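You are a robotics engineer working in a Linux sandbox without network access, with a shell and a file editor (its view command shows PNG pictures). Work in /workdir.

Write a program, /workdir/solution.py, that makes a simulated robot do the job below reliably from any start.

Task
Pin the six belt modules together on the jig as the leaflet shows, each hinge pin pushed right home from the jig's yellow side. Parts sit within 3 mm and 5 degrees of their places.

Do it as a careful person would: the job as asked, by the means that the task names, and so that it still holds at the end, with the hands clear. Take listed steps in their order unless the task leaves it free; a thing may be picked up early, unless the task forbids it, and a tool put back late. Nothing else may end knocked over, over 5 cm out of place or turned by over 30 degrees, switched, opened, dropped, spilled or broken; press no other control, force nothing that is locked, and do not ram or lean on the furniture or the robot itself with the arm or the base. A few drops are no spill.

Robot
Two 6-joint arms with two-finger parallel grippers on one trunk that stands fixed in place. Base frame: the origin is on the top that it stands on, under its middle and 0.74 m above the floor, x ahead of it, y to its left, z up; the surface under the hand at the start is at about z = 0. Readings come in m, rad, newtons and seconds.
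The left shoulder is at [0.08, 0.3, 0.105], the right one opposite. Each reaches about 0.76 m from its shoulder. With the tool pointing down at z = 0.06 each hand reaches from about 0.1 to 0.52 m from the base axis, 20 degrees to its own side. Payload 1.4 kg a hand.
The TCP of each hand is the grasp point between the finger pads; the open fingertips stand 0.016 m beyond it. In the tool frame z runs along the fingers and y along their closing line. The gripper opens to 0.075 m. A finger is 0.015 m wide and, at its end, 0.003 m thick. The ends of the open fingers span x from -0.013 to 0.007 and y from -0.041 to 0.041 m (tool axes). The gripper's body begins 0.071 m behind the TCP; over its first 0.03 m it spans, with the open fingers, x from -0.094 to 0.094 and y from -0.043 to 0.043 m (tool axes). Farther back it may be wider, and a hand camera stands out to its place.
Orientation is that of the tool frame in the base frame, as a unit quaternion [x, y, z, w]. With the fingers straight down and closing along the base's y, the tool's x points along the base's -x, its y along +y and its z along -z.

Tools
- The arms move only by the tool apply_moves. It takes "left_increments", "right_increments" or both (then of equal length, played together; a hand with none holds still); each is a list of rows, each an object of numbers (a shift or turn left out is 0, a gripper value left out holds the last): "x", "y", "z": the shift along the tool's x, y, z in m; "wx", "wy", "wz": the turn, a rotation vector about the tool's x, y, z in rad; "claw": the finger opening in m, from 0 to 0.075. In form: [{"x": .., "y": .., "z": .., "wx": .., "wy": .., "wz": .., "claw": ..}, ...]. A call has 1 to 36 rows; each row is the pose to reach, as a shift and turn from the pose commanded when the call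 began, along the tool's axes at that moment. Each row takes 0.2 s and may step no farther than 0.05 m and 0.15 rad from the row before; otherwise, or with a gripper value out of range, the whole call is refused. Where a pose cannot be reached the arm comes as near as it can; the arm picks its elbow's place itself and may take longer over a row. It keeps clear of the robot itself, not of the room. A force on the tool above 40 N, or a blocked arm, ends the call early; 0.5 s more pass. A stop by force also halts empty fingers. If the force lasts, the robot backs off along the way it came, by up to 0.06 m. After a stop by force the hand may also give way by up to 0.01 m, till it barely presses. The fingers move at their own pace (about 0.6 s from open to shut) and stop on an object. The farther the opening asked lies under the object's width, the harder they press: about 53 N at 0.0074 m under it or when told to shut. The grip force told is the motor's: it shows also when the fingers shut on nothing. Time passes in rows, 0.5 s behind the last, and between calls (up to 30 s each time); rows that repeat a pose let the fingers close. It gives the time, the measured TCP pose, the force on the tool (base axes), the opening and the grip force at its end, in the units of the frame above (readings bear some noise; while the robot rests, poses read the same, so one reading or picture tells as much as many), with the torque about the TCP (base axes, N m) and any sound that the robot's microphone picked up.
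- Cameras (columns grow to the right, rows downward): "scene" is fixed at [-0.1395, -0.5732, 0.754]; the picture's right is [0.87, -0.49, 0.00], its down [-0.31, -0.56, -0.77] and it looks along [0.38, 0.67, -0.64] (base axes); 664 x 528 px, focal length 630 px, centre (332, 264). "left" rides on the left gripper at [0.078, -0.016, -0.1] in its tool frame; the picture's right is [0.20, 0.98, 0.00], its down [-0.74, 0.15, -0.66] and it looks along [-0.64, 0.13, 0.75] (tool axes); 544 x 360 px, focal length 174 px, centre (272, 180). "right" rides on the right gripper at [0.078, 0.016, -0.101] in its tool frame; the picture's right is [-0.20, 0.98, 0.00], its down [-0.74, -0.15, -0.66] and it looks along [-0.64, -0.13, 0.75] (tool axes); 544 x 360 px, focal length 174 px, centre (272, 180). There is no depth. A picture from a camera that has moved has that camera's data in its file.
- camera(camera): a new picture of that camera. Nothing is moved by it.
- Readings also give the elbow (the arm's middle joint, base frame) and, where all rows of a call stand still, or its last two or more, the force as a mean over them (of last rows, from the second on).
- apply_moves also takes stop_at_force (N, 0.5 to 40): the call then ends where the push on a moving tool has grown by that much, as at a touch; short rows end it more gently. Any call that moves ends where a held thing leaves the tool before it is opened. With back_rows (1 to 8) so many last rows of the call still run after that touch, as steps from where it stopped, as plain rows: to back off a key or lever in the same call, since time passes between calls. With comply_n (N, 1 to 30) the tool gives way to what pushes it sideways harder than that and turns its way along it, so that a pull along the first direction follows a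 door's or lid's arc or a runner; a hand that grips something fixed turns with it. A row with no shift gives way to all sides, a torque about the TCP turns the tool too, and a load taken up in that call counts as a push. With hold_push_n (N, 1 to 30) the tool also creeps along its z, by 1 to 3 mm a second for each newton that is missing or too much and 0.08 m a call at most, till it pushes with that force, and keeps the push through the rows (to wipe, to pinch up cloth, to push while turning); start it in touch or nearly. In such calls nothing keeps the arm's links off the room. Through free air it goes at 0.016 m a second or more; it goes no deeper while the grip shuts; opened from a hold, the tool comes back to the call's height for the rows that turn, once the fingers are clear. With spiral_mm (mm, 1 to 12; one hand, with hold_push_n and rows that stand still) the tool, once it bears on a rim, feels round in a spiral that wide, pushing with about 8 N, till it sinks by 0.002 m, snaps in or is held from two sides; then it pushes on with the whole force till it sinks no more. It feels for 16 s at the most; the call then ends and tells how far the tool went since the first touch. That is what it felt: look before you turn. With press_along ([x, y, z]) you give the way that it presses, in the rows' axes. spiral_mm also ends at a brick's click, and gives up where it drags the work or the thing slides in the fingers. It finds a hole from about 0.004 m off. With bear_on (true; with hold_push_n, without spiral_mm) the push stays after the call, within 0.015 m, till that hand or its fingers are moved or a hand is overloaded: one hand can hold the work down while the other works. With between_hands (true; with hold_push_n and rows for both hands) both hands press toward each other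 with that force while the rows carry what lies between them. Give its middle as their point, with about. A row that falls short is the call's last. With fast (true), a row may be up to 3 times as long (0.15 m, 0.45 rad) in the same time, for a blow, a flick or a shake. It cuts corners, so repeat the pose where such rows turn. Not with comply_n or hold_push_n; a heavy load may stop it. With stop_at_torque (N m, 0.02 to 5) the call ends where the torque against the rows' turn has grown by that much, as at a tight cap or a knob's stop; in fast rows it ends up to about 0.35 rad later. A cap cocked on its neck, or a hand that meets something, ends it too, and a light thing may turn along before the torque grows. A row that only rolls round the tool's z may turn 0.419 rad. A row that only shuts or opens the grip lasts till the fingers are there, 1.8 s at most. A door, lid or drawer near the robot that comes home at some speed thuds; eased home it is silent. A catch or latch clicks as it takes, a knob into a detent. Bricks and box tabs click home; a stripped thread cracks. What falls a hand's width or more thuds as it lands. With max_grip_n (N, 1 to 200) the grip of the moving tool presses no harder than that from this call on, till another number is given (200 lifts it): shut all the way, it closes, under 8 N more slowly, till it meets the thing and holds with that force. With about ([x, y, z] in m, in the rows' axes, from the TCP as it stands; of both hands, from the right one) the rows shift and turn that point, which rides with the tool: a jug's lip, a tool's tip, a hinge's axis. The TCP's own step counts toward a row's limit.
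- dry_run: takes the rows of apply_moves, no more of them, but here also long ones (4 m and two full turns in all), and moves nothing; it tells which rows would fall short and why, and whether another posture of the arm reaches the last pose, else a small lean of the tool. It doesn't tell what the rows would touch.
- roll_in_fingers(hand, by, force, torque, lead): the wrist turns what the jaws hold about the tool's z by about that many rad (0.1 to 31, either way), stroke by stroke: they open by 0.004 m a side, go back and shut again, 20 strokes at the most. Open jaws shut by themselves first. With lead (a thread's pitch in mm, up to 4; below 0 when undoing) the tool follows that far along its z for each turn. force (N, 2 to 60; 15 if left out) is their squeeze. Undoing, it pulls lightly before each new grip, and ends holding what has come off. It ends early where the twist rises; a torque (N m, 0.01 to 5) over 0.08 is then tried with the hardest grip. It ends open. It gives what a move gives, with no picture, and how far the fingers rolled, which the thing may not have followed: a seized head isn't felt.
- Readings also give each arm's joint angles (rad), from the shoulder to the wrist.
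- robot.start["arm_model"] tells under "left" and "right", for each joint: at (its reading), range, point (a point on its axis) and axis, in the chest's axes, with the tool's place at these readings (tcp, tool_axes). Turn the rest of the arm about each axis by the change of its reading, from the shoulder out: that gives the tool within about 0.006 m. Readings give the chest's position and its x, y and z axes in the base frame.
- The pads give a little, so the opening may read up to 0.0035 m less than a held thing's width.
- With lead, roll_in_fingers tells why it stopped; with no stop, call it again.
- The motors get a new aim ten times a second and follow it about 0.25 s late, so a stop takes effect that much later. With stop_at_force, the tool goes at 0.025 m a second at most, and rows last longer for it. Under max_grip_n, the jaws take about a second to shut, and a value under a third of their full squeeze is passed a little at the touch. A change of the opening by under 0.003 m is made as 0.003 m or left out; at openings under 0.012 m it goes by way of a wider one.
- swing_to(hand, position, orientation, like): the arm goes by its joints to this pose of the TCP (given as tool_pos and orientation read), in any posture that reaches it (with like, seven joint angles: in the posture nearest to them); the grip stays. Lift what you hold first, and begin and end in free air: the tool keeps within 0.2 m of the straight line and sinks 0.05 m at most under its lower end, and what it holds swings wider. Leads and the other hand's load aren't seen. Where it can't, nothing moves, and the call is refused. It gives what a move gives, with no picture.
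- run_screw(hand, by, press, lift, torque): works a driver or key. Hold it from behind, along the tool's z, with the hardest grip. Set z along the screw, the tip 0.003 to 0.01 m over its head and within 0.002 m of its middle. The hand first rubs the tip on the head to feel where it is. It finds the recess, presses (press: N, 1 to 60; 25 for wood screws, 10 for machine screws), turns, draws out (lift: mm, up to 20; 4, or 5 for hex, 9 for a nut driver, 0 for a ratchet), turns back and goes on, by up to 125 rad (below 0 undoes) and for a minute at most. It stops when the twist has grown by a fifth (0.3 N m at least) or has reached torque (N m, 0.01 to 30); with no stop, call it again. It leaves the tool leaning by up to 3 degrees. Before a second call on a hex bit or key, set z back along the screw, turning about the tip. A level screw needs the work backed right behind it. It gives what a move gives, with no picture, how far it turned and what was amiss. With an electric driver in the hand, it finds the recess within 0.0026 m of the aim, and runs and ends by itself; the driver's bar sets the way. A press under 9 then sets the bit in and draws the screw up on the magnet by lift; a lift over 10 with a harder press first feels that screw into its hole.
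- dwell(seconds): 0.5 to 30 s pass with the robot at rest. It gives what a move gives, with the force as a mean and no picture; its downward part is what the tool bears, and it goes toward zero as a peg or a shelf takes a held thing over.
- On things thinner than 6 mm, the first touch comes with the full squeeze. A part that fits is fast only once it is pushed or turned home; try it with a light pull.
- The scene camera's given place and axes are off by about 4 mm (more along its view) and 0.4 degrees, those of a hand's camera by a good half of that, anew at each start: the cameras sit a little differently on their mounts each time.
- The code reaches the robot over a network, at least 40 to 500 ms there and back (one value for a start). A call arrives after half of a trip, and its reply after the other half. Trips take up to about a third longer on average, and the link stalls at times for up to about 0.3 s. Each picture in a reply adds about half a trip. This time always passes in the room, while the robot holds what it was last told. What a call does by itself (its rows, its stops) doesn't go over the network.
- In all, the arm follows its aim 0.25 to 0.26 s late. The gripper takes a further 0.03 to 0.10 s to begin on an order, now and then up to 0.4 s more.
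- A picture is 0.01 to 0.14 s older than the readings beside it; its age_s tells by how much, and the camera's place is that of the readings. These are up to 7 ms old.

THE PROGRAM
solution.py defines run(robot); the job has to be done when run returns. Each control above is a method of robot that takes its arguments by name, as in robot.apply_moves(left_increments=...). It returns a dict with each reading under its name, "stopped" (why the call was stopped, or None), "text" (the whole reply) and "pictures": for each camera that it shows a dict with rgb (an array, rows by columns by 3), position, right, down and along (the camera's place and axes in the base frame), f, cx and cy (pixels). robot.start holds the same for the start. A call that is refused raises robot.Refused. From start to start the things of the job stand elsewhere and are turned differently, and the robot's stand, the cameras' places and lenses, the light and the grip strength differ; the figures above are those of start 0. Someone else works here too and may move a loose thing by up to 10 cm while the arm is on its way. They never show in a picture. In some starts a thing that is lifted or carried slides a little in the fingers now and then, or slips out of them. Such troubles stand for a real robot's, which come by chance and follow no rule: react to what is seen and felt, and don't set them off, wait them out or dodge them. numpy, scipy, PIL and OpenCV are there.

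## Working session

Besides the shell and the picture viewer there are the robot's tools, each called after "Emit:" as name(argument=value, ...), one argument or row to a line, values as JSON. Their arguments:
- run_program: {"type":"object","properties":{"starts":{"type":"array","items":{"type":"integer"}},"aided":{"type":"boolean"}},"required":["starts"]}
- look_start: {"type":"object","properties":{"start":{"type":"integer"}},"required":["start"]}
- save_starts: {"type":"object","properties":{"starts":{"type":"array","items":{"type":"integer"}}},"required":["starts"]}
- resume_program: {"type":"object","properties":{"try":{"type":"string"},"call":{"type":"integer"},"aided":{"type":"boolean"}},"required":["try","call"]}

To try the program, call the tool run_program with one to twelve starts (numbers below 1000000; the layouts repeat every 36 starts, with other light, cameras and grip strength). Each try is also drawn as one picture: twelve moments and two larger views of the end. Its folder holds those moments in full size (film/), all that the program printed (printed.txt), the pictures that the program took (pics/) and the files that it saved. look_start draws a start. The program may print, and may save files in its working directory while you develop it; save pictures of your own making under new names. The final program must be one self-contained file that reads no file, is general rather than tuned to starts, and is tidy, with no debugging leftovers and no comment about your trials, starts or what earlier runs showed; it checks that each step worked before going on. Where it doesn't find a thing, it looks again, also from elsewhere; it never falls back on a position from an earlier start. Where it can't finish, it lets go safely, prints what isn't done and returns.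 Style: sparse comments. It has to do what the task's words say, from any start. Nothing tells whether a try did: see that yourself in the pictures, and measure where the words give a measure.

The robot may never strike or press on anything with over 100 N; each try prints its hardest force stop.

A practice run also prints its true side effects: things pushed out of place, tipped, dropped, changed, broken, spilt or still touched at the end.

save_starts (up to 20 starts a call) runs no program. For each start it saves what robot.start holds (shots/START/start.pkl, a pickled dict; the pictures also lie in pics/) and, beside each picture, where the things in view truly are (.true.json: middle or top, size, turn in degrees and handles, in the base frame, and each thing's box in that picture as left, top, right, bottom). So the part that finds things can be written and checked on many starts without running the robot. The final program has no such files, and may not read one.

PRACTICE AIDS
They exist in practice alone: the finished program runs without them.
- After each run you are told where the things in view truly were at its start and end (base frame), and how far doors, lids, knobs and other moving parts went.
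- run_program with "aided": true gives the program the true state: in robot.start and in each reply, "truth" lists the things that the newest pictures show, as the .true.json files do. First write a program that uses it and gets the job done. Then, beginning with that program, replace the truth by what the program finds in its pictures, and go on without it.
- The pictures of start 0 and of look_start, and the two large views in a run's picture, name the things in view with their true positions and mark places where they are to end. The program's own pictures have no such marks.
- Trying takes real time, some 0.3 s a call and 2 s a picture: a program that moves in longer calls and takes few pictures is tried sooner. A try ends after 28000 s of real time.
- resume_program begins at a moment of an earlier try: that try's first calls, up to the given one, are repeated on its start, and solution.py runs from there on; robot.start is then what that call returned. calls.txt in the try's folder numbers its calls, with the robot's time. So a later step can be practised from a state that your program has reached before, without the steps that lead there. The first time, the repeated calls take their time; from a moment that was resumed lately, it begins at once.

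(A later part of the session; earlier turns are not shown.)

```bash
cd /workdir && cat src/g_scene.py src/h_plan.py
```

```text
# ---------------------------------------------------------------- finding things

def level(x, y, z, yaw=0.0):
    return pose([x, y, z], rot(yaw * Z))


def lookout(heading, reach=0.0):
    return np.array([heading, -.35 + reach, 1.87 - 1.6 * reach, 1.42, np.pi / 2, 0])


def seat(number):
    return pose([0, PEGS[number], BELT_HEIGHT])


def head_of(T):
    return carry(T, HEAD_MIDDLE * X)


LYING = spread(20 * MM, .1 * MM, .001, .15)
CRADLED = np.array([1.2 * MM, .7 * MM, .3 * MM, 0, .004, .012])
SEATED = np.array([.4 * MM, .4 * MM, .1 * MM, .003, .003, .012])
HINGED = np.array([2 * MM, .5 * MM, .5 * MM, 0, 0, 0])
PIN_SLOPE = .068                    # of a pin that lies on the table
ENTRY = PIN_HALF - PIN_NECK         # how far a pin is from home when its tip meets the belt
PARKINGS = [lookout(heading, .35) for heading in np.linspace(-1.5, 0, 11)]


class Scene(World):
    def __init__(self, robot):
        super().__init__()
        self.robot, self.samples = robot, {}
        for hand in SIDE:
            Arm(self, robot, hand)
        shot = robot.start["pictures"]["scene"]
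        axes = Rotation.from_matrix(np.stack([shot["right"], shot["down"], shot["along"]], 1)).as_matrix()
        self.camera = Body(self, None, pose(shot["position"], axes), spread(4 * MM, 6 * MM, .006, .006))
        self.jig, self.rack, self.leaflet = map(self.missing, ("jig", "rack", "leaflet"))
        self.modules = [self.missing(colour) for colour in BELT]
        self.pins = [self.missing(ORANGE) for _ in HINGES]

    def missing(self, kind):
        body = Body(self, kind, pose(), np.zeros(6))
        body.present = False
        return body

    def view(self, arm=None):
        name = arm.hand if arm else "scene"
        picture = self.robot.camera(camera=name)["pictures"][name]
        samples = self.samples.setdefault(name, [])
        samples += [picture["rgb"]][:len(samples) < 4]
        return View(self, arm.camera if arm else self.camera, picture, table_colour(samples))

    def now(self):
        for arm in self.arms:
            arm.assume(*arm.latest)

    def family(self, body):
        return [body] + [b for b in self.bodies if b.parent is body]

    def on_jig(self, parts, y):
        return next((p for p in parts if p.present and p.parent is self.jig and abs(p.value[1, 3] - y) < .015), None)

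    def hinge(self, number, out=0.0):
        """The pose of a pin in a hinge, so far short of home."""
        module = self.on_jig(self.modules, PEGS[number])
        mouth = carry(module.value if module else seat(number), [-BELT_HALF_WIDTH, HINGES[0] - PEGS[0], 0])
        return self.jig.pose @ pose(mouth - (PIN_NECK + out) * X)

    def out(self, pin, number):
        return -carry(inv(self.hinge(number)), pin.place)[0]

    def stray(self, pin, number):
        """How far a pin's head is off its hinge's axis."""
        return head_of(pin.pose) - head_of(self.hinge(number, self.out(pin, number)))

    def hang(self, pin, number, out, droop=0.0):
        """Puts a pin into a hinge; the further it stands out, the more it sags and sways about the mouth."""
        play, mouth = MM / max(ENTRY - 6 * MM - out, 8 * MM), (PIN_NECK + out) * X
        sag = pose(mouth) @ turned(-max(play, droop) * Y) @ pose(-mouth)
        pin.put(inv(self.jig.pose) @ self.hinge(number, out) @ sag, HINGED, self.jig)
        pin.rock(mouth, [0, .7 * play, play])

    def make_way(self, arm):
        for other in self.arms:
            if other is not arm:
                other.park()

    def inward(self, points):
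        """How far points are inside the free space: the jig is at the bench's middle, a cabinet by its near left corner."""
        (x, y), half = (self.jig.place[:2], .72) if self.jig.present else ((0, 0), 0)
        corner = (x - .19, y + .63) if self.jig.present else (.03, .39)
        return np.min([max(x + .46, .56) - points[..., 0], max(y + half, .47) - points[..., 1], points[..., 1] - min(y - half, -.47),
                       norm(np.maximum((points[..., :2] - corner) * [1, -1], 0))], 0)

    def fit(self, view, body, least=.62, tries=250):
        """Updates the belief from a picture if the body shows in it about where expected; gives the score, else 0."""
        saved, first = self.save(), Fit(view, self.family(body))
        score = first.run(tries)
        if body is self.jig and score < .85 and view.camera.parent:
            score = self.slide_jig(view, saved, first.step, score)
        if score < least:
            self.restore(saved)
        return score * (score >= least)

    def slide_jig(self, view, prior, step, score):
        """The jig's long edges fit anywhere along it, so a poor fit is tried again from shifted places."""
        winner = self.save()
        for shift in np.array([-9, -4.5, 4.5, 9]) * MM:
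            self.restore(prior)
            view.camera.parent.play.doubt(2 * PLAY)
            fit, H = Fit(view, self.family(self.jig)), self.jig.sway() - view.camera.sway()
            fit.move(step + self.cov @ H.T @ np.linalg.solve(H @ self.cov @ H.T, np.r_[shift * self.jig.pose[:3, 1], 0, 0, 0]))
            if (other := fit.run(0) - .03) > score:
                score, winner = other, self.save()
        self.restore(winner)
        return score

    def best(self, body, guesses, sigma, least=.5, tries=250):
        """Fits the body from several guesses (view, pose) and keeps the best outcome."""
        saved, winner = self.save(), None
        for view, T in guesses:
            view.recall()
            body.put(T, sigma, body.parent if body.present else None)
            score = Fit(view, self.family(body)).run(tries) * (.85 + .15 * ramp(self.shown(view, body), .1, .7))
            if score > least:
                least, winner = score, (view, self.save())
            self.restore(saved)
        if winner:
            winner[0].recall()
            self.restore(winner[1])
        return winner and winner[0]

    def confirm(self, body, views, first):
        for view in sorted(views, key=lambda view: -self.shown(view, body)):
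            if view is not first and self.shown(view, body) > .4:
                self.fit(view, body, tries=800)

    def shown(self, view, body):
        """The share of a body that a picture should show."""
        view.recall()
        seen = carry(inv(view.camera.pose) @ body.pose, body.shape.points[::10])
        uv = view.pixels(seen)
        return np.mean((seen[:, 2] > .02) & view.inside(uv) & view.at(view.beyond_gripper([body]), uv))

    def screened(self, view, load):
        """The share of a part in the hand that lies behind things on the table or before an arm."""
        points = carry(load.pose, load.shape.points[::5])
        things, sights = [body for body in self.bodies if not isinstance(body.parent, Arm)], points - view.camera.place
        behind = cast(things, view.camera.place, unit(sights))[0] < norm(sights) - 12 * MM
        return np.mean(behind | ~view.at(view.open, view.project(points)))

    def blobs(self, views, colour, height, least):
        for view in views:
            view.recall()
            for place, area, table in view.blobs(colour, height, least):
                if table > (.5 if colour == WHITE else .2) and not (self.leaflet.present and self.behind_leaflet(view, place)):
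                    yield view, place, area

    def behind_leaflet(self, view, place):
        sight = place - view.camera.place
        return cast([self.leaflet], view.camera.place, unit(sight)[None])[0][0] < norm(sight)

    def nearest_blobs(self, views, colour, height, least):
        """The nearest patch of each picture, those seen largest first."""
        blobs = [max(found, key=lambda blob: -norm(blob[1] - view.camera.place))
                 for view in views for found in [list(self.blobs([view], colour, height, least))] if found]
        return sorted(blobs, key=lambda blob: norm(blob[1] - blob[0].camera.place) / blob[0].focal ** .5)

    def find_jig(self, views):
        guesses = [(view, level(place[0] + 22 * MM, place[1] + y, 0))
                   for view, place, _ in self.nearest_blobs(views, YELLOW, 12 * MM, 1200 * MM ** 2)[:4] for y in HINGES]
        first = self.best(self.jig, guesses, [12 * MM, 15 * MM, 0, 0, 0, .04], .7, 800)
        if first:
            self.confirm(self.jig, views, first)

    def find_rack(self, views):
        for pin, cradle in zip(self.pins, CRADLES):
            pin.put(pose(cradle), CRADLED, self.rack)
        guesses = [(view, pose(place - cradle - HEAD_MIDDLE * X))
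                   for view, place, _ in self.nearest_blobs(views, ORANGE, CRADLES[0, 2], 60 * MM ** 2)[:4] for cradle in CRADLES]
        first = self.best(self.rack, guesses, [6 * MM, 6 * MM, 0, 0, 0, .04], .7, 600)
        if first:
            self.confirm(self.rack, views, first)
        for pin in self.pins:
            pin.present = self.rack.present

    def find_leaflet(self, views):
        """By its foot: paper above, table in front and beyond the ends."""
        along = np.linspace(-.2, .2, 21)
        paper = [(.41 * z, y, z) for y in along for z in (.006, .014)]
        table = [(x, y, 0) for y in along for x in (-.007, -.02)]
        ends = [[(x, side * y, 0) for y in (.22, .235) for x in (-.005, .003)] for side in (1, -1)]
        sides = [[(.41 * z, side * y, z) for y in (.19, .203) for z in (.01, .03)] for side in (1, -1)]
        parts = [(paper, WHITE, 3), (table, TABLE, 3)] + [(p, TABLE, 1) for p in ends] + [(p, WHITE, 1) for p in sides]
        centre, size = np.array([.42, self.jig.place[1], 0]), np.array([.2, .35, .6])
        for blur, cells in ((3, (41, 29, 17)), (1, (11, 21, 11))):
            grid = centre + size * np.stack(np.meshgrid(*(np.linspace(-1, 1, n) for n in cells)), -1).reshape(-1, 3)
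            poses = np.tile(pose(), (len(grid), 1, 1))
            poses[:, :2, 3], poses[:, :3, :3] = grid[:, :2], Rotation.from_rotvec(grid[:, 2:] * Z).as_matrix()
            sums = np.zeros((len(parts), 2, len(grid)))
            for view in views:
                view.recall()
                free, eye = view.beyond_gripper(), inv(view.camera.pose)
                for total, (points, colour, _) in zip(sums, parts):
                    seen = carry(np.float32(eye @ poses), np.float32(points))
                    uv = view.pixels(seen)
                    weight = (seen[..., 2] > .05) * view.inside(uv) * view.at(free, uv) / np.maximum(norm(seen), .3) ** 2
                    total += (weight * view.at(view.soft(blur), uv, colour)).mean(1), weight.mean(1)
            score = np.average(np.log((sums[:, 0] + .4) / (sums[:, 1] + 1)), 0, [part[2] for part in parts])
            centre, size = grid[score.argmax()], 2.5 * size / np.array(cells) * [1, 2, 1]
        if np.exp(score.max()) > .6:
            self.leaflet.put(level(*centre[:2], 0, centre[2]), np.zeros(6))

    def elbow_room(self, places, but=None):
        """How far places are from the nearest known thing."""
        things = [(b.shape, b.pose) for b in self.bodies if b is not but and not isinstance(b.parent, Arm)]
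        return nearness(things, places, .1, table=False)

    def spare(self, place, but=None):
        return self.elbow_room(np.array([[*place[:2], 12 * MM]]), but)[0] > 8 * MM

    def find_module(self, module, views, near=None):
        """Looks for a module of this colour that isn't accounted for, the nearest first."""
        module.present = False
        blobs = [blob for blob in self.blobs(views, module.kind, 14 * MM, 450 * MM ** 2) if blob[2] < 9000 * MM ** 2]
        blobs.sort(key=lambda blob: norm(blob[1] - (blob[0].camera.place if near is None else near)) / blob[0].focal)
        for view, place, _ in blobs:
            if self.spare(place) and (near is None or norm(place - near) < .15):
                guesses = [(view, level(*place[:2], MODULE_HALF_HEIGHT, yaw)) for yaw in np.arange(6) * np.pi / 6]
                if self.best(module, guesses, LYING * [.4, .4, 1, 1, 1, 1], .63) and self.spare(module.place, module):
                    return True
                module.present = False
        return False

    def stray_heads(self, views):
        """Orange patches that no known pin accounts for, as (view, eye, direction), the closest looks first."""
        heads, sights = [head_of(pin.pose) for pin in self.pins if pin.present], []
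        for view, place, _ in self.blobs(views, ORANGE, HEAD_RADIUS, 40 * MM ** 2):
            eye = view.camera.place
            if all(norm(np.cross(head - eye, unit(place - eye))) > 9 * MM for head in heads):
                sights.append((norm(place - eye) / view.focal, view, eye, unit(place - eye)))
        return [sight[1:] for sight in sorted(sights, key=lambda sight: sight[0])]

    def toppled(self, head, yaw):
        """A pin's pose once its shaft has sunk onto whatever is there; None if it has no room."""
        poses = np.array([pose(head, rot(yaw * Z) @ rot(pitch * Y)) for pitch in np.arange(-.6, 1, .02)]) @ pose(-HEAD_MIDDLE * X)
        things = [(b.shape, b.pose) for b in self.bodies if not isinstance(b.parent, Arm)]
        free = nearness(things, carry(poses, np.outer(np.linspace(-15, 30, 10) * MM, X)), .01).min(1) > 1.7 * MM
        return poses[np.flatnonzero(free)[-1]] if free.any() else None

    def heads(self, views):
        """Places of stray heads that two pictures agree on, each with those pictures."""
        found = []
        for (first, eye, ray), (second, other_eye, other_ray) in itertools.combinations(self.stray_heads(views)[:8], 2):
            across = np.cross(ray, other_ray)
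            if first is not second and norm(across) > .25:
                near, _, miss = np.linalg.solve(np.c_[ray, -other_ray, unit(across)], other_eye - eye)
                head = eye + near * ray + miss / 2 * unit(across)
                if abs(miss) < 6 * MM and -.004 < head[2] < .09 and all(norm(head - place) > 8 * MM for place, _ in found):
                    found.append((head, (second, first)))
        return found

    def lairs(self, pin, head):
        """Puts a pin in turn in each way that it could lie with its head here, and tells how likely that way is."""
        for n in range(len(HINGES)):
            out, *aside = carry(inv(self.hinge(n)), head) - HEAD_MIDDLE * X
            if self.on_jig(self.modules, PEGS[n]) and -ENTRY < out < 5 * MM and norm(aside) < 5 * MM - out / 2.5:
                self.hang(pin, n, -out, np.arctan2(-aside[1], 6 * MM - out) * (out < -30 * MM))
                yield .2
        for cradle in CRADLES:
            if norm(head_of(self.rack.pose @ pose(cradle)) - head) < 8 * MM:
                pin.put(pose(cradle), CRADLED, self.rack)
                yield .08
        for yaw in degrees(0, 350, 10):
            if head[2] < 11 * MM:
                T = pose([*head[:2], HEAD_RADIUS], rot(yaw * Z) @ rot(PIN_SLOPE * Y)) @ pose(-HEAD_MIDDLE * X)
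                pin.put(T, [2 * MM, 3.5 * MM, .2 * MM, 0, .003, .08])
                yield .04
            if head[2] > 8 * MM and (T := self.toppled(head, yaw)) is not None:
< truncated lines 282-345 >
... = 18 * MM                     # at this height over its seat a module clears its neighbours
LET_GO = np.array([22, 28, 31.5, 34.5, 38]) * MM    # how far from home a pin may be left
TIPPING = 36.5 * MM                 # farther out than this, it tips a module that isn't pinned on its other side


def holding(tip, yaw, tilt=0.0):
    """The tool's pose in a part's axes: the fingertip at a place, turned about the vertical, then about the pads' axis."""
    return pose(tip, rot(yaw * Z) @ DOWN @ rot(tilt * Y)) @ pose(-FINGERTIP)


def raised(T, height):
    return pose(height * Z) @ T


def drawn(T, distance):
    return T @ pose(-distance * Z)


def afloat(tools, height):
    """Lifts tool poses until the fingertips are this far above the table."""
    tips = np.vstack([(FINGER_RIM + 6 * MM * Y) * [1, side, 1] for side in (1, -1)])
    lift = np.maximum(height - carry(tools, tips)[..., 2].min(-1), 0)
    return tools + np.multiply.outer(lift, pose(Z) - pose())


def hover(T):
    return drawn(raised(T, ABOVE), 40 * MM)


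def pusher(yaw, half, slope, lean, roll):
    """Shut fingers behind a pin's head, by the half width and the slope of their leading side."""
    slant = max(slope - lean, 0)
    edge = pose([-PIN_HALF - 11 * MM * np.tan(slant), 0, -5 * MM], rot(-lean * Y))
    return turned(roll * X) @ edge @ holding(-half * X, yaw), 4 * slant ** 2 + .3 * (lean ** 2 + roll ** 2)


def pin_grip(yaw, tilt, depth, shaft=None):
    """On a pin's head, or on its shaft from a given point on; costly if the pads get little of it."""
    grip = holding(np.zeros(3), yaw, tilt)
    grip = raised(grip, -depth - carry(grip, FINGER_RIM)[:, 2].min())
    x, _, z = carry(grip, FINGER_RIM).T
    low, under = x[z < 2.5 * MM], x[z < -1 * MM]
    if shaft is None:
        shift = min(PIN_NECK - (2 if yaw else 3.5) * MM - low.max(), HEAD_MIDDLE - (under.min() + under.max()) / 2)
        under = np.clip(under + shift, -PIN_HALF, PIN_NECK)
    else:
        shift = max(shaft - low.min(), PIN_NECK + 2 * MM - x[z < 7 * MM].min())
    price = tilt ** 2 + 3 * ramp(np.ptp(under), 8 * MM, 2.5 * MM) ** 2 + .7 * (depth < 6 * MM) + 2 * (shaft is not None)
    return pose(shift * X) @ grip, price, 12 * MM if shaft is None else 5.4 * MM


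def table_of(choices):
    return tuple(map(np.array, zip(*choices)))


# Grips with their prices and widths, turns of the part under the hand, openings to come with, and ways to be laid down.
Handling = collections.namedtuple("Handling", "grips prices widths turns turn_prices openings leans yaws")
MODULE = Handling(*table_of((holding([0, 0, -2.5 * MM], yaw, tilt), 2 * tilt ** 2 + abs(np.cos(yaw)), 55.2 * MM)
                            for yaw in degrees(0, 270, 90) for tilt in degrees(-48, 48, 6)),
                  *table_of((turned(yaw * Z), 3 * bool(yaw)) for yaw in degrees(-12, 12, 12)),
                  [71 * MM], pose(MODULE_HALF_HEIGHT * Z)[None], degrees(0, 300, 60))
PIN = Handling(*table_of(pin_grip(yaw, tilt, *where) for where in ([7.5 * MM], [5 * MM], [6 * MM, -11 * MM], [3.8 * MM, -16 * MM])
                         for yaw, most in ((0, 24), (np.pi, 40)) for tilt in degrees(-40, most, 8)),
               *table_of((turned(roll * X), 1.5 * roll ** 2 + 9 * roll ** 4) for roll in degrees(-60, 60, 20)),
               [24 * MM, 18 * MM, 13 * MM],
               np.array([pose([PIN_HALF, 0, 2.2 * MM], rot((PIN_SLOPE + lean) * Y)) @ pose(-PIN_HALF * X) for lean in degrees(0, 60, 20)]),
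               degrees(0, 315, 45))
HANDLING = {WHITE: MODULE, BLUE: MODULE, ORANGE: PIN}
ROLLS = table_of((turned(roll * X), .5 * roll ** 2) for roll in degrees(-70, 70, 10))
PUSHERS = table_of(pusher(yaw, half * MM, slope, lean, roll) for lean in degrees(-30, 40, 10) for roll in degrees(-75, 75, 15)
                   for yaw, half, slope in ((0, 5.8, .73), (np.pi / 2, 2.7, .17), (np.pi, 6, 0), (-np.pi / 2, 2.7, .17)))
OUTLOOKS = table_of((turned(yaw * Z) @ pose(R=DOWN @ rot(tilt * Y)) @ pose([-.02, 0, -.12]), tilt ** 2)
                    for yaw in degrees(0, 330, 30) for tilt in degrees(-40, 40, 20))


# ---------------------------------------------------------------- choosing among them

def cheapest(costs):
    return costs.min(), np.unravel_index(costs.argmin(), costs.shape)


class Ways:
    """The ways (arm, variant, grip) to pass a row of stations (tool poses, opening), and how awkward each is."""

    def __init__(self, scene, stations, extra, ignore=()):
        self.scene, self.stations, self.rehearsed = scene, stations, set()
        self.costs = np.array([self.rate(arm, ignore) for arm in scene.arms]) + extra if stations else extra

    def rate(self, arm, ignore):
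        qs = np.array([joints_for(arm.hand, tools.reshape(-1, 4, 4)) for tools, _ in self.stations])
        spare = np.minimum(slack(qs - arm.bias.value), np.nan_to_num(qs[..., 2]) - .36).min(0)
        good = spare > .025
        room = np.ones((3, len(good)))
        for q, (_, width) in zip(qs[::-1], self.stations[::-1]):
            if good.any():
                room[:, good] = np.minimum(arm.room(q[good], width, ignore=ignore, alone=True), room[:, good])
                good &= (room.T > [2 * MM, .3 * MM, 3 * MM]).all(1)
        stretch = ramp(np.nan_to_num(qs[..., 2]).min(0), 1.1, .4)
        cost = 2 * ramp(spare, .15, 0) ** 2 + stretch ** 2 + ramp(room[[0, 1, 2, 2]].T, np.array([.025, .003, .035, .013]), 0) ** 2 @ [3, 1.5, 3, 12]
        return np.where(good, cost, np.inf).reshape(self.stations[0][0].shape[:2])

    def works(self, way):
        """Whether there is a route to the first station; if not, the way is struck out."""
        if self.stations and way not in self.rehearsed:
            self.rehearsed.add(way)
            arm, (tools, width) = self.scene.arms[way[0]], self.stations[0]
            self.scene.make_way(arm)
            try:
                arm.route(arm.posture(tools[way[1:]]), width)
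            except Trouble:
                self.costs[way] = np.inf
                log('   refused', arm.hand, way[1:])
        return np.isfinite(self.costs[way])


def settle(chains, patience=80):
    """The cheapest chain of legs that works, as (cost, chain, ways). The Ways of one leg share arm and grip."""
    def choice(chain):
        total, picks = len(chain) - 1, []
        for leg in chain:
            cost, (a, k) = cheapest(sum(ways.costs.min(1) for ways in leg))
            total += cost
            picks += [(a, ways.costs[a, :, k].argmin(), k) for ways in leg]
        return total, chain, picks

    for _ in range(patience * bool(chains)):
        cost, chain, picks = min(map(choice, chains), key=lambda found: found[0])
        if np.isinf(cost):
            break
        if all(ways.works(way) for ways, way in zip(sum(chain, []), picks)):
            return cost, chain, picks
    return np.inf, None, None


Plan = collections.namedtuple("Plan", "part arm opening turn grip width variant site")


class Planner:
    def __init__(self, scene):
        self.scene, self.rng, self.unrest = scene, np.random.default_rng(0), 0.0

    def ways(self, stations, extra=0.0, ignore=()):
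        ways = Ways(self.scene, stations, extra, ignore)
        ways.costs += self.unrest * self.rng.random(ways.costs.shape[::2])[:, None]
        return ways

    def single(self, stations, extra, ignore=()):
        """The best (cost, arm, number) among tool poses, the nearer to where the arm stands the better."""
        ways = self.ways([(tools[None], width) for tools, width in stations], extra, ignore)
        for costs, arm in zip(ways.costs, self.scene.arms):
            costs += .08 * np.nan_to_num(norm(joints_for(arm.hand, stations[0][0]) - arm.q))
        cost, _, picks = settle([[[ways]]])
        return (cost, self.scene.arms[picks[0][0]], picks[0][2]) if picks else (cost, None, None)

    def at_rest(self, part, tools, extra=0.0, opening=None):
        """Ways to take or leave a part with the tool at these poses (variant, grip)."""
        handling = HANDLING[part.kind]
        wide, shut = opening or handling.openings[0], handling.widths.max() - MM
        return self.ways([(hover(tools), wide), (raised(tools, ABOVE), wide), (tools, shut), (tools, wide)], extra, [part])

    def taking(self, part):
        """Ways to pick a part up; in a tight place, with a narrower opening and off its middle."""
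        handling, found = HANDLING[part.kind], []
        for tight, opening in enumerate(handling.openings):
            asides = np.array([0, 2.2, -2.2][:3 if tight else 1]) * MM
            turns = np.concatenate([handling.turns @ pose(aside * Y) for aside in asides])
            play = (opening - handling.widths) / 2 - np.repeat(abs(asides), len(handling.turns))[:, None]
            prices = handling.prices + np.tile(handling.turn_prices, len(asides))[:, None] + 2 * tight + 2 * ramp(play, 3 * MM, MM)
            found.append(self.at_rest(part, (part.pose @ turns)[:, None] @ handling.grips, np.where(play > MM, prices, np.inf), opening))
            if part.parent or found[-1].costs.min() < 4:
                break
        return min(found, key=lambda ways: ways.costs.min())

    def pushing(self, number, out, pins=()):
        home, behind = (self.scene.hinge(number, d) @ PUSHERS[0] for d in (0, out + 4 * MM))
        return self.single([(raised(behind, ABOVE), 0), (behind, 0), (home, 0)], PUSHERS[1], pins)

    def feeding(self, number, grips, prices):
        """Ways to start a pin into its hinge; the variants are where it is let go and how the hand is rolled."""
        tools = ROLLS[0][:, None] @ grips
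        front = np.concatenate([self.scene.hinge(number, ENTRY + 5 * MM) @ tools] * len(LET_GO))
        end = np.concatenate([self.scene.hinge(number, out) @ tools for out in LET_GO])
        stations = [(raised(front, ABOVE), 12 * MM), (front, 12 * MM), (drawn(end, 14 * MM), 18 * MM), (end, 18 * MM), (end, 5 * MM)]
        return self.ways(stations, (prices[:, None] + ROLLS[1]).reshape(-1, 1))

    def righting(self, pin, number):
        """A grip on a pin that droops from its hinge, from which it can be fed on."""
        holds, wide = PIN.turns[:, None] @ PIN.grips, PIN.openings[0]
        tools, end = pin.pose @ holds, self.scene.hinge(number, LET_GO[1]) @ holds
        stations = [(hover(tools), wide), (tools, wide), (drawn(end, 14 * MM), 18 * MM), (end, 18 * MM), (end, 5 * MM)]
        _, _, picks = settle([[[self.ways(stations, PIN.prices + PIN.turn_prices[:, None], [pin])]]])
        if not picks:
            raise NoWay("no hand can get at a drooping pin")
        a, turn, k = picks[0]
        log('RIGHT', self.scene.arms[a].hand, turn, k)
        return Plan(pin, self.scene.arms[a], wide, PIN.turns[turn], PIN.grips[k], PIN.widths[k], None, None)

    def clearings(self, part):
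        """Free places on the table among the things of the job, the nearest to the jig first."""
        scene = self.scene
        spots = np.array([(x, scene.jig.place[1] + y, 12 * MM) for x in np.arange(.15, .56, .05) for y in np.arange(-.48, .5, .06)])
        spots = spots[(scene.elbow_room(spots, part) > .06) & (norm(spots - BASES[:, None]).min(0) > .13)]
        return spots[np.argsort(norm(spots - scene.jig.place) - np.minimum(norm(spots - BASES[:, None]).min(0), .25))]

    def sites(self, part, spots):
        return [level(*spot[:2], 0, yaw) for spot in spots for yaw in HANDLING[part.kind].yaws]

    def laying(self, part, site, grips):
        """Ways to lay a part down: flat, or on a slant if it has swung in the fingers."""
        leans = HANDLING[part.kind].leans[:None if len(grips) == 1 else 1]
        return self.at_rest(part, afloat(site @ leans[:, None] @ grips, 3 * MM), 2. * np.arange(len(leans))[:, None])

    def resting_place(self, part):
        """Where and on which slant the hand that holds a part can lay it down."""
        holding = Ways(self.scene, [], self.holder(part))
        sites = {self.laying(part, site, inv(part.value)[None]): site for site in self.sites(part, self.clearings(part)[:20])}
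        _, chain, picks = settle([[[holding, ways]] for ways in sites])
        if not chain:
            raise NoWay("there is no place to lay a part down")
        return sites[chain[0][1]], picks[1][1]

    def holder(self, part):
        return np.where([[[arm is part.parent]] for arm in self.scene.arms], 0, np.inf)

    def carry_plan(self, parts, giving, regrip):
        """Which hand takes which part how: straight to its place, or else to the table for another grip."""
        arms, handling = self.scene.arms, HANDLING[parts[0].kind]
        held = [part for part in parts if part.parent in arms]
        if held:
            grips = inv(held[0].value)[None]
            takings = {held[0]: Ways(self.scene, [], self.holder(held[0]))}
        else:
            grips, takings = handling.grips, {part: self.taking(part) for part in parts}
        takings = {part: ways for part, ways in takings.items() if np.isfinite(ways.costs).any()}
        onward = giving(handling.grips) if takings and (regrip or not held) else None
        direct = giving(grips) if held else onward
        chains = [[[ways, direct]] for part, ways in takings.items() if part not in regrip]
        cost, chain, picks = settle(chains)
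        sites = {}
        if takings and cost > 4:
            part, taking = min(takings.items(), key=lambda item: item[1].costs.min())
            onward, spots = onward or giving(handling.grips), self.clearings(part)
            for batch in np.array_split(spots, len(spots) // 5 + 1):
                for site in self.sites(part, batch):
                    putting = self.laying(part, site, grips)
                    if np.isfinite(putting.costs.min(1) + taking.costs.min(1)).any():
                        retaking = self.at_rest(part, site @ handling.leans[:1, None] @ handling.grips, handling.prices)
                        chains.append([[taking, putting], [retaking, onward]])
                        sites[putting] = site
                cost, chain, picks = settle(chains)
                if chain:
                    break
        if not chain:
            raise NoWay("no hand can bring a part to its place")
        (a, turn, k), (_, variant, _) = picks[:2]
        part, site = next(part for part, ways in takings.items() if ways is chain[0][0]), sites.get(chain[0][1])
        log('PLAN', part.kind, part.place * 1e3, arms[a].hand, round(cost, 2), 'turn', turn, 'grip', k, 'open', chain[0][0].stations and chain[0][0].stations[-1][1], 'variant', variant, 'rest', None if site is None else site[:3, 3] * 1e3, [tuple(map(int, p)) for p in picks[2:]])
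        if held:
            return Plan(part, arms[a], None, None, None, None, variant, site)
        tools, opening = chain[0][0].stations[-1]
        return Plan(part, arms[a], opening, inv(part.pose) @ tools[turn, k] @ inv(grips[k]), grips[k], handling.widths[k], variant, site)


FLIPS = np.array([pose(), turned(np.pi * Z)])
```

Emit:
run_program(
  starts=[294,343,336,337,339,340,341,342,344,345,346,347],
  aided=true,
)

```text
start 294: the program ran to its end; ended at 862 s after 419 calls; force stops 0; side effects: none; picture: runs/037_start294/film.png
truly, at the start (base frame, m): belt module middle [0.227, 0.017, 0.008], turned 54.0 degrees; flight module middle [0.331, 0.104, 0.022], turned 158.0 degrees; belt module middle [0.379, -0.014, 0.008], turned -84.0 degrees; belt module middle [0.12, 0.142, 0.008], turned -174.0 degrees; flight module middle [0.33, 0.248, 0.022], turned 170.0 degrees; belt module middle [0.471, 0.193, 0.008], turned -107.0 degrees; hinge pin middle [0.267, -0.403, 0.021], turned -90.0 degrees; hinge pin middle [0.267, -0.448, 0.021], turned -90.0 degrees; hinge pin middle [0.267, -0.489, 0.021], turned -90.0 degrees; hinge pin middle [0.267, -0.534, 0.021], turned -90.0 degrees; hinge pin middle [0.267, -0.575, 0.021], turned -90.0 degrees; leaflet middle [0.495, -0.312, 0.133], turned -91.0 degrees
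truly, at the end (base frame, m): belt module middle [0.255, -0.105, 0.044], turned -88.0 degrees; flight module middle [0.255, -0.143, 0.058], turned 90.0 degrees; belt module middle [0.255, -0.181, 0.044], turned -90.0 degrees; belt module middle [0.255, -0.295, 0.044], turned 90.0 degrees; flight module middle [0.255, -0.257, 0.058], turned -90.0 degrees; belt module middle [0.255, -0.219, 0.044], turned 91.0 degrees; hinge pin middle [0.25, -0.124, 0.044], turned -89.0 degrees; hinge pin middle [0.25, -0.276, 0.044], turned -90.0 degrees; hinge pin middle [0.25, -0.238, 0.044], turned -90.0 degrees; hinge pin middle [0.25, -0.2, 0.044], turned -89.0 degrees; hinge pin middle [0.25, -0.162, 0.044], turned -90.0 degrees
The belt is pinned.
troubles 1 odd 0 calls 420

start 343: the program ran to its end; ended at 1350 s after 503 calls; force stops 0; side effects: none; picture: runs/037_start343/film.png
truly, at the start (base frame, m): belt module middle [0.216, -0.009, 0.008], turned 138.0 degrees; flight module middle [0.109, -0.021, 0.022], turned 142.0 degrees; belt module middle [0.331, -0.056, 0.008], turned -5.0 degrees; belt module middle [0.048, 0.111, 0.008], turned 170.0 degrees; flight module middle [0.317, 0.085, 0.022], turned 26.0 degrees; belt module middle [0.31, 0.239, 0.008], turned -18.0 degrees; hinge pin middle [0.217, -0.453, 0.021], turned -90.0 degrees; hinge pin middle [0.217, -0.498, 0.021], turned -90.0 degrees; hinge pin middle [0.217, -0.539, 0.021], turned -90.0 degrees; hinge pin middle [0.217, -0.584, 0.021], turned -90.0 degrees; hinge pin middle [0.217, -0.625, 0.021], turned -90.0 degrees; leaflet middle [0.501, -0.299, 0.133], turned -95.0 degrees
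truly, at the end (base frame, m): belt module middle [0.205, -0.155, 0.044], turned 92.0 degrees; flight module middle [0.205, -0.307, 0.058], turned 90.0 degrees; belt module middle [0.205, -0.231, 0.044], turned 90.0 degrees; belt module middle [0.205, -0.269, 0.044], turned 90.0 degrees; flight module middle [0.205, -0.193, 0.058], turned 90.0 degrees; belt module middle [0.205, -0.345, 0.044], turned 91.0 degrees; hinge pin middle [0.2, -0.174, 0.044], turned -89.0 degrees; hinge pin middle [0.199, -0.25, 0.044], turned -90.0 degrees; hinge pin middle [0.2, -0.212, 0.044], turned -90.0 degrees; hinge pin middle [0.2, -0.326, 0.044], turned -90.0 degrees; hinge pin middle [0.2, -0.288, 0.044], turned -90.0 degrees
The belt is pinned.
troubles 0 odd 0 calls 504

start 336: the program ran to its end; ended at 809 s after 421 calls; force stops 0; side effects: none; picture: runs/037_start336/film.png
truly, at the start (base frame, m): belt module middle [0.196, 0.025, 0.008], turned 4.0 degrees; flight module middle [0.382, 0.098, 0.022], turned 2.0 degrees; belt module middle [0.381, 0.014, 0.008], turned -58.0 degrees; belt module middle [0.124, 0.126, 0.008], turned -170.0 degrees; flight module middle [0.153, 0.22, 0.022], turned -18.0 degrees; belt module middle [0.316, 0.236, 0.008], turned -136.0 degrees; hinge pin middle [0.267, -0.403, 0.021], turned -90.0 degrees; hinge pin middle [0.267, -0.448, 0.021], turned -90.0 degrees; hinge pin middle [0.267, -0.489, 0.021], turned -90.0 degrees; hinge pin middle [0.267, -0.534, 0.021], turned -90.0 degrees; hinge pin middle [0.267, -0.575, 0.021], turned -90.0 degrees
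truly, at the end (base frame, m): belt module middle [0.255, -0.105, 0.044], turned 92.0 degrees; flight module middle [0.255, -0.143, 0.058], turned -89.0 degrees; belt module middle [0.255, -0.181, 0.044], turned -90.0 degrees; belt module middle [0.255, -0.219, 0.044], turned 90.0 degrees; flight module middle [0.255, -0.257, 0.058], turned -90.0 degrees; belt module middle [0.255, -0.295, 0.044], turned 90.0 degrees; hinge pin middle [0.25, -0.124, 0.044], turned -88.0 degrees; hinge pin middle [0.25, -0.276, 0.044], turned -90.0 degrees; hinge pin middle [0.25, -0.238, 0.044], turned -90.0 degrees; hinge pin middle [0.25, -0.2, 0.044], turned -90.0 degrees; hinge pin middle [0.25, -0.162, 0.044], turned -90.0 degrees
The belt is pinned.
troubles 0 odd 0 calls 422

start 337: the program ran to its end; ended at 826 s after 418 calls; force stops 0; side effects: none; picture: runs/037_start337/film.png
truly, at the start (base frame, m): belt module middle [0.21, 0.149, 0.008], turned 53.0 degrees; flight module middle [0.304, 0.207, 0.022], turned 25.0 degrees; belt module middle [0.333, 0.11, 0.008], turned 117.0 degrees; belt module middle [0.164, 0.304, 0.008], turned 149.0 degrees; flight module middle [0.273, 0.398, 0.022], turned 51.0 degrees; belt module middle [0.376, 0.368, 0.008], turned -30.0 degrees; hinge pin middle [0.267, -0.253, 0.021], turned -90.0 degrees; hinge pin middle [0.267, -0.298, 0.021], turned -90.0 degrees; hinge pin middle [0.267, -0.339, 0.021], turned -90.0 degrees; hinge pin middle [0.267, -0.384, 0.021], turned -90.0 degrees; hinge pin middle [0.267, -0.425, 0.021], turned -90.0 degrees; leaflet middle [0.518, -0.022, 0.133], turned -86.0 degrees
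truly, at the end (base frame, m): belt module middle [0.255, 0.045, 0.044], turned 91.0 degrees; flight module middle [0.255, -0.107, 0.058], turned -90.0 degrees; belt module middle [0.255, -0.069, 0.044], turned 90.0 degrees; belt module middle [0.255, -0.145, 0.044], turned -90.0 degrees; flight module middle [0.255, 0.007, 0.058], turned -88.0 degrees; belt module middle [0.255, -0.031, 0.044], turned -89.0 degrees; hinge pin middle [0.25, -0.088, 0.044], turned -90.0 degrees; hinge pin middle [0.25, -0.012, 0.044], turned -88.0 degrees; hinge pin middle [0.25, 0.026, 0.044], turned -88.0 degrees; hinge pin middle [0.25, -0.05, 0.044], turned -90.0 degrees; hinge pin middle [0.25, -0.126, 0.044], turned -90.0 degrees
The belt is pinned.
troubles 0 odd 0 calls 419

start 339: the program ran to its end; ended at 796 s after 395 calls; force stops 0; side effects: none; picture: runs/037_start339/film.png
truly, at the start (base frame, m): belt module middle [0.112, 0.134, 0.008], turned -109.0 degrees; flight module middle [0.456, 0.354, 0.022], turned 35.0 degrees; belt module middle [0.352, 0.309, 0.008], turned 153.0 degrees; belt module middle [0.253, 0.29, 0.008], turned -104.0 degrees; flight module middle [0.22, 0.403, 0.022], turned 178.0 degrees; belt module middle [0.361, 0.473, 0.008], turned 65.0 degrees; hinge pin middle [0.267, -0.153, 0.021], turned -90.0 degrees; hinge pin middle [0.267, -0.198, 0.021], turned -90.0 degrees; hinge pin middle [0.267, -0.239, 0.021], turned -90.0 degrees; hinge pin middle [0.267, -0.284, 0.021], turned -90.0 degrees; hinge pin middle [0.267, -0.325, 0.021], turned -90.0 degrees; leaflet middle [0.468, -0.011, 0.133], turned -76.0 degrees
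truly, at the end (base frame, m): belt module middle [0.255, -0.045, 0.044], turned -89.0 degrees; flight module middle [0.255, -0.007, 0.058], turned -89.0 degrees; belt module middle [0.255, 0.031, 0.044], turned 92.0 degrees; belt module middle [0.255, 0.145, 0.044], turned 91.0 degrees; flight module middle [0.255, 0.107, 0.058], turned 91.0 degrees; belt module middle [0.255, 0.069, 0.044], turned -89.0 degrees; hinge pin middle [0.25, 0.126, 0.044], turned -89.0 degrees; hinge pin middle [0.25, 0.088, 0.044], turned -88.0 degrees; hinge pin middle [0.25, 0.05, 0.044], turned -88.0 degrees; hinge pin middle [0.25, -0.026, 0.044], turned -89.0 degrees; hinge pin middle [0.25, 0.012, 0.044], turned -89.0 degrees
The belt is pinned.
troubles 0 odd 0 calls 396

start 340: the program ran to its end; ended at 761 s after 381 calls; force stops 0; side effects: none; picture: runs/037_start340/film.png
truly, at the start (base frame, m): belt module middle [0.117, 0.088, 0.008], turned 2.0 degrees; flight module middle [0.362, 0.18, 0.022], turned 81.0 degrees; belt module middle [0.318, 0.069, 0.008], turned -39.0 degrees; belt module middle [0.229, 0.121, 0.008], turned -111.0 degrees; flight module middle [0.249, 0.246, 0.022], turned 97.0 degrees; belt module middle [0.401, 0.331, 0.008], turned 152.0 degrees; hinge pin middle [0.267, -0.353, 0.021], turned -90.0 degrees; hinge pin middle [0.267, -0.398, 0.021], turned -90.0 degrees; hinge pin middle [0.267, -0.439, 0.021], turned -90.0 degrees; hinge pin middle [0.267, -0.484, 0.021], turned -90.0 degrees; hinge pin middle [0.267, -0.525, 0.021], turned -90.0 degrees; leaflet middle [0.542, -0.104, 0.133], turned -75.0 degrees
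truly, at the end (base frame, m): belt module middle [0.255, -0.055, 0.044], turned 92.0 degrees; flight module middle [0.255, -0.093, 0.058], turned -89.0 degrees; belt module middle [0.255, -0.245, 0.044], turned -90.0 degrees; belt module middle [0.255, -0.131, 0.044], turned -90.0 degrees; flight module middle [0.255, -0.207, 0.058], turned 90.0 degrees; belt module middle [0.255, -0.169, 0.044], turned 90.0 degrees; hinge pin middle [0.25, -0.074, 0.044], turned -89.0 degrees; hinge pin middle [0.25, -0.112, 0.044], turned -89.0 degrees; hinge pin middle [0.25, -0.226, 0.044], turned -90.0 degrees; hinge pin middle [0.25, -0.188, 0.044], turned -90.0 degrees; hinge pin middle [0.25, -0.15, 0.044], turned -90.0 degrees
The belt is pinned.
troubles 0 odd 0 calls 382

start 341: the program ran to its end; ended at 967 s after 411 calls; force stops 0; side effects: none; picture: runs/037_start341/film.png
truly, at the start (base frame, m): belt module middle [0.183, 0.461, 0.008], turned -4.0 degrees; flight module middle [0.557, 0.561, 0.022], turned -47.0 degrees; belt module middle [0.377, 0.527, 0.008], turned -173.0 degrees; belt module middle [0.257, 0.491, 0.008], turned -88.0 degrees; flight module middle [0.126, 0.67, 0.022], turned -137.0 degrees; belt module middle [0.461, 0.626, 0.008], turned -119.0 degrees; hinge pin middle [0.267, 0.047, 0.021], turned -90.0 degrees; hinge pin middle [0.267, 0.002, 0.021], turned -90.0 degrees; hinge pin middle [0.267, -0.039, 0.021], turned -90.0 degrees; hinge pin middle [0.267, -0.084, 0.021], turned -90.0 degrees; hinge pin middle [0.267, -0.125, 0.021], turned -90.0 degrees; leaflet middle [0.455, 0.215, 0.133], turned -78.0 degrees
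truly, at the end (base frame, m): belt module middle [0.255, 0.269, 0.044], turned -89.0 degrees; flight module middle [0.255, 0.193, 0.058], turned 92.0 degrees; belt module middle [0.255, 0.231, 0.044], turned 91.0 degrees; belt module middle [0.255, 0.345, 0.044], turned -88.0 degrees; flight module middle [0.255, 0.307, 0.058], turned 91.0 degrees; belt module middle [0.255, 0.155, 0.044], turned 91.0 degrees; hinge pin middle [0.249, 0.288, 0.044], turned -89.0 degrees; hinge pin middle [0.25, 0.326, 0.044], turned -89.0 degrees; hinge pin middle [0.25, 0.25, 0.044], turned -89.0 degrees; hinge pin middle [0.25, 0.212, 0.044], turned -88.0 degrees; hinge pin middle [0.25, 0.174, 0.044], turned -89.0 degrees
The belt is pinned.
troubles 0 odd 0 calls 412

start 342: the program ran to its end; ended at 992 s after 424 calls; force stops 0; side effects: none; picture: runs/037_start342/film.png
truly, at the start (base frame, m): belt module middle [0.16, 0.155, 0.008], turned -53.0 degrees; flight module middle [0.484, 0.277, 0.022], turned 152.0 degrees; belt module middle [0.303, 0.263, 0.008], turned -94.0 degrees; belt module middle [0.174, 0.373, 0.008], turned -2.0 degrees; flight module middle [0.334, 0.343, 0.022], turned -159.0 degrees; belt module middle [0.421, 0.411, 0.008], turned 9.0 degrees; hinge pin middle [0.267, -0.153, 0.021], turned -90.0 degrees; hinge pin middle [0.267, -0.198, 0.021], turned -90.0 degrees; hinge pin middle [0.267, -0.239, 0.021], turned -90.0 degrees; hinge pin middle [0.267, -0.284, 0.021], turned -90.0 degrees; hinge pin middle [0.267, -0.325, 0.021], turned -90.0 degrees; leaflet middle [0.479, -0.009, 0.133], turned -83.0 degrees
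truly, at the end (base frame, m): belt module middle [0.255, 0.031, 0.044], turned -88.0 degrees; flight module middle [0.255, -0.007, 0.058], turned 90.0 degrees; belt module middle [0.255, 0.145, 0.044], turned 91.0 degrees; belt module middle [0.255, -0.045, 0.044], turned -90.0 degrees; flight module middle [0.255, 0.107, 0.058], turned 91.0 degrees; belt module middle [0.255, 0.069, 0.044], turned -89.0 degrees; hinge pin middle [0.25, 0.126, 0.044], turned -89.0 degrees; hinge pin middle [0.25, 0.088, 0.044], turned -89.0 degrees; hinge pin middle [0.25, 0.05, 0.044], turned -88.0 degrees
The belt is pinned.
troubles 0 odd 0 calls 425

start 344: the program ran to its end; ended at 854 s after 451 calls; force stops 0; side effects: none; picture: runs/037_start344/film.png
truly, at the start (base frame, m): belt module middle [0.126, -0.003, 0.008], turned 141.0 degrees; flight module middle [0.467, 0.2, 0.022], turned 55.0 degrees; belt module middle [0.367, 0.16, 0.008], turned 80.0 degrees; belt module middle [0.088, 0.111, 0.008], turned 114.0 degrees; flight module middle [0.195, 0.362, 0.022], turned -64.0 degrees; belt module middle [0.345, 0.284, 0.008], turned 172.0 degrees; hinge pin middle [0.267, -0.253, 0.021], turned -90.0 degrees; hinge pin middle [0.267, -0.298, 0.021], turned -90.0 degrees; hinge pin middle [0.267, -0.339, 0.021], turned -90.0 degrees; hinge pin middle [0.267, -0.384, 0.021], turned -90.0 degrees; hinge pin middle [0.267, -0.425, 0.021], turned -90.0 degrees; leaflet middle [0.553, -0.087, 0.133], turned -102.0 degrees
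truly, at the end (base frame, m): belt module middle [0.255, -0.145, 0.044], turned -90.0 degrees; flight module middle [0.255, 0.007, 0.058], turned 92.0 degrees; belt module middle [0.255, 0.045, 0.044], turned 92.0 degrees; belt module middle [0.255, -0.069, 0.044], turned 90.0 degrees; flight module middle [0.255, -0.107, 0.058], turned -90.0 degrees; belt module middle [0.255, -0.031, 0.044], turned 90.0 degrees; hinge pin middle [0.25, -0.088, 0.044], turned -90.0 degrees; hinge pin middle [0.25, -0.012, 0.044], turned -88.0 degrees; hinge pin middle [0.25, 0.026, 0.044], turned -88.0 degrees; hinge pin middle [0.25, -0.05, 0.044], turned -90.0 degrees; hinge pin middle [0.25, -0.126, 0.044], turned -90.0 degrees
The belt is pinned.
troubles 0 odd 0 calls 452

start 345: the program ran to its end; ended at 1006 s after 432 calls; force stops 0; side effects: none; picture: runs/037_start345/film.png
truly, at the start (base frame, m): belt module middle [0.175, -0.022, 0.008], turned 158.0 degrees; flight module middle [0.328, 0.028, 0.022], turned -164.0 degrees; belt module middle [0.34, -0.076, 0.008], turned 114.0 degrees; belt module middle [0.297, 0.121, 0.008], turned -73.0 degrees; flight module middle [0.317, 0.223, 0.022], turned -24.0 degrees; belt module middle [0.42, 0.169, 0.008], turned 3.0 degrees; hinge pin middle [0.267, -0.403, 0.021], turned -90.0 degrees; hinge pin middle [0.267, -0.448, 0.021], turned -90.0 degrees; hinge pin middle [0.267, -0.489, 0.021], turned -90.0 degrees; hinge pin middle [0.267, -0.534, 0.021], turned -90.0 degrees; hinge pin middle [0.267, -0.575, 0.021], turned -90.0 degrees
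truly, at the end (base frame, m): belt module middle [0.255, -0.105, 0.044], turned 92.0 degrees; flight module middle [0.255, -0.143, 0.058], turned -89.0 degrees; belt module middle [0.255, -0.181, 0.044], turned -90.0 degrees; belt module middle [0.255, -0.219, 0.044], turned -90.0 degrees; flight module middle [0.255, -0.257, 0.058], turned -90.0 degrees; belt module middle [0.255, -0.295, 0.044], turned -90.0 degrees; hinge pin middle [0.249, -0.276, 0.044], turned -90.0 degrees
The belt is pinned.
troubles 0 odd 0 calls 433

start 346: the program ran to its end; ended at 832 s after 412 calls; force stops 0; side effects: none; picture: runs/037_start346/film.png
truly, at the start (base frame, m): belt module middle [0.186, 0.456, 0.008], turned 155.0 degrees; flight module middle [0.445, 0.523, 0.022], turned -137.0 degrees; belt module middle [0.299, 0.476, 0.008], turned 78.0 degrees; belt module middle [0.251, 0.586, 0.008], turned -23.0 degrees; flight module middle [0.085, 0.747, 0.022], turned -170.0 degrees; belt module middle [0.251, 0.701, 0.008], turned 134.0 degrees; hinge pin middle [0.267, 0.047, 0.021], turned -90.0 degrees; hinge pin middle [0.267, 0.002, 0.021], turned -90.0 degrees; hinge pin middle [0.267, -0.039, 0.021], turned -90.0 degrees; hinge pin middle [0.267, -0.084, 0.021], turned -90.0 degrees; hinge pin middle [0.267, -0.125, 0.021], turned -90.0 degrees
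truly, at the end (base frame, m): belt module middle [0.255, 0.269, 0.044], turned 91.0 degrees; flight module middle [0.255, 0.193, 0.058], turned 92.0 degrees; belt module middle [0.255, 0.231, 0.044], turned -89.0 degrees; belt module middle [0.255, 0.345, 0.044], turned -88.0 degrees; flight module middle [0.255, 0.307, 0.058], turned -89.0 degrees; belt module middle [0.255, 0.155, 0.044], turned 91.0 degrees; hinge pin middle [0.249, 0.288, 0.044], turned -89.0 degrees; hinge pin middle [0.25, 0.326, 0.044], turned -89.0 degrees; hinge pin middle [0.25, 0.25, 0.044], turned -89.0 degrees; hinge pin middle [0.249, 0.212, 0.044], turned -89.0 degrees; hinge pin middle [0.25, 0.174, 0.044], turned -88.0 degrees
The belt is pinned.
troubles 2 odd 1 calls 413

start 347: the program ran to its end; ended at 769 s after 398 calls; force stops 0; side effects: none; picture: runs/037_start347/film.png
truly, at the start (base frame, m): belt module middle [0.123, 0.159, 0.008], turned -54.0 degrees; flight module middle [0.396, 0.167, 0.022], turned -92.0 degrees; belt module middle [0.356, 0.074, 0.008], turned -56.0 degrees; belt module middle [0.229, 0.229, 0.008], turned 109.0 degrees; flight module middle [0.242, 0.357, 0.022], turned 66.0 degrees; belt module middle [0.343, 0.328, 0.008], turned -6.0 degrees; hinge pin middle [0.267, -0.253, 0.021], turned -90.0 degrees; hinge pin middle [0.267, -0.298, 0.021], turned -90.0 degrees; hinge pin middle [0.267, -0.339, 0.021], turned -90.0 degrees; hinge pin middle [0.267, -0.384, 0.021], turned -90.0 degrees; hinge pin middle [0.267, -0.425, 0.021], turned -90.0 degrees; leaflet middle [0.536, -0.101, 0.133], turned -89.0 degrees
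truly, at the end (base frame, m): belt module middle [0.255, -0.145, 0.044], turned -90.0 degrees; flight module middle [0.255, 0.007, 0.058], turned 92.0 degrees; belt module middle [0.255, -0.031, 0.044], turned -89.0 degrees; belt module middle [0.255, -0.069, 0.044], turned 90.0 degrees; flight module middle [0.255, -0.107, 0.058], turned -90.0 degrees; belt module middle [0.255, 0.045, 0.044], turned -89.0 degrees; hinge pin middle [0.25, -0.088, 0.044], turned -90.0 degrees; hinge pin middle [0.25, -0.012, 0.044], turned -88.0 degrees; hinge pin middle [0.25, 0.026, 0.044], turned -88.0 degrees; hinge pin middle [0.249, -0.05, 0.044], turned -89.0 degrees; hinge pin middle [0.25, -0.126, 0.044], turned -90.0 degrees
The belt is pinned.
troubles 0 odd 0 calls 399
```

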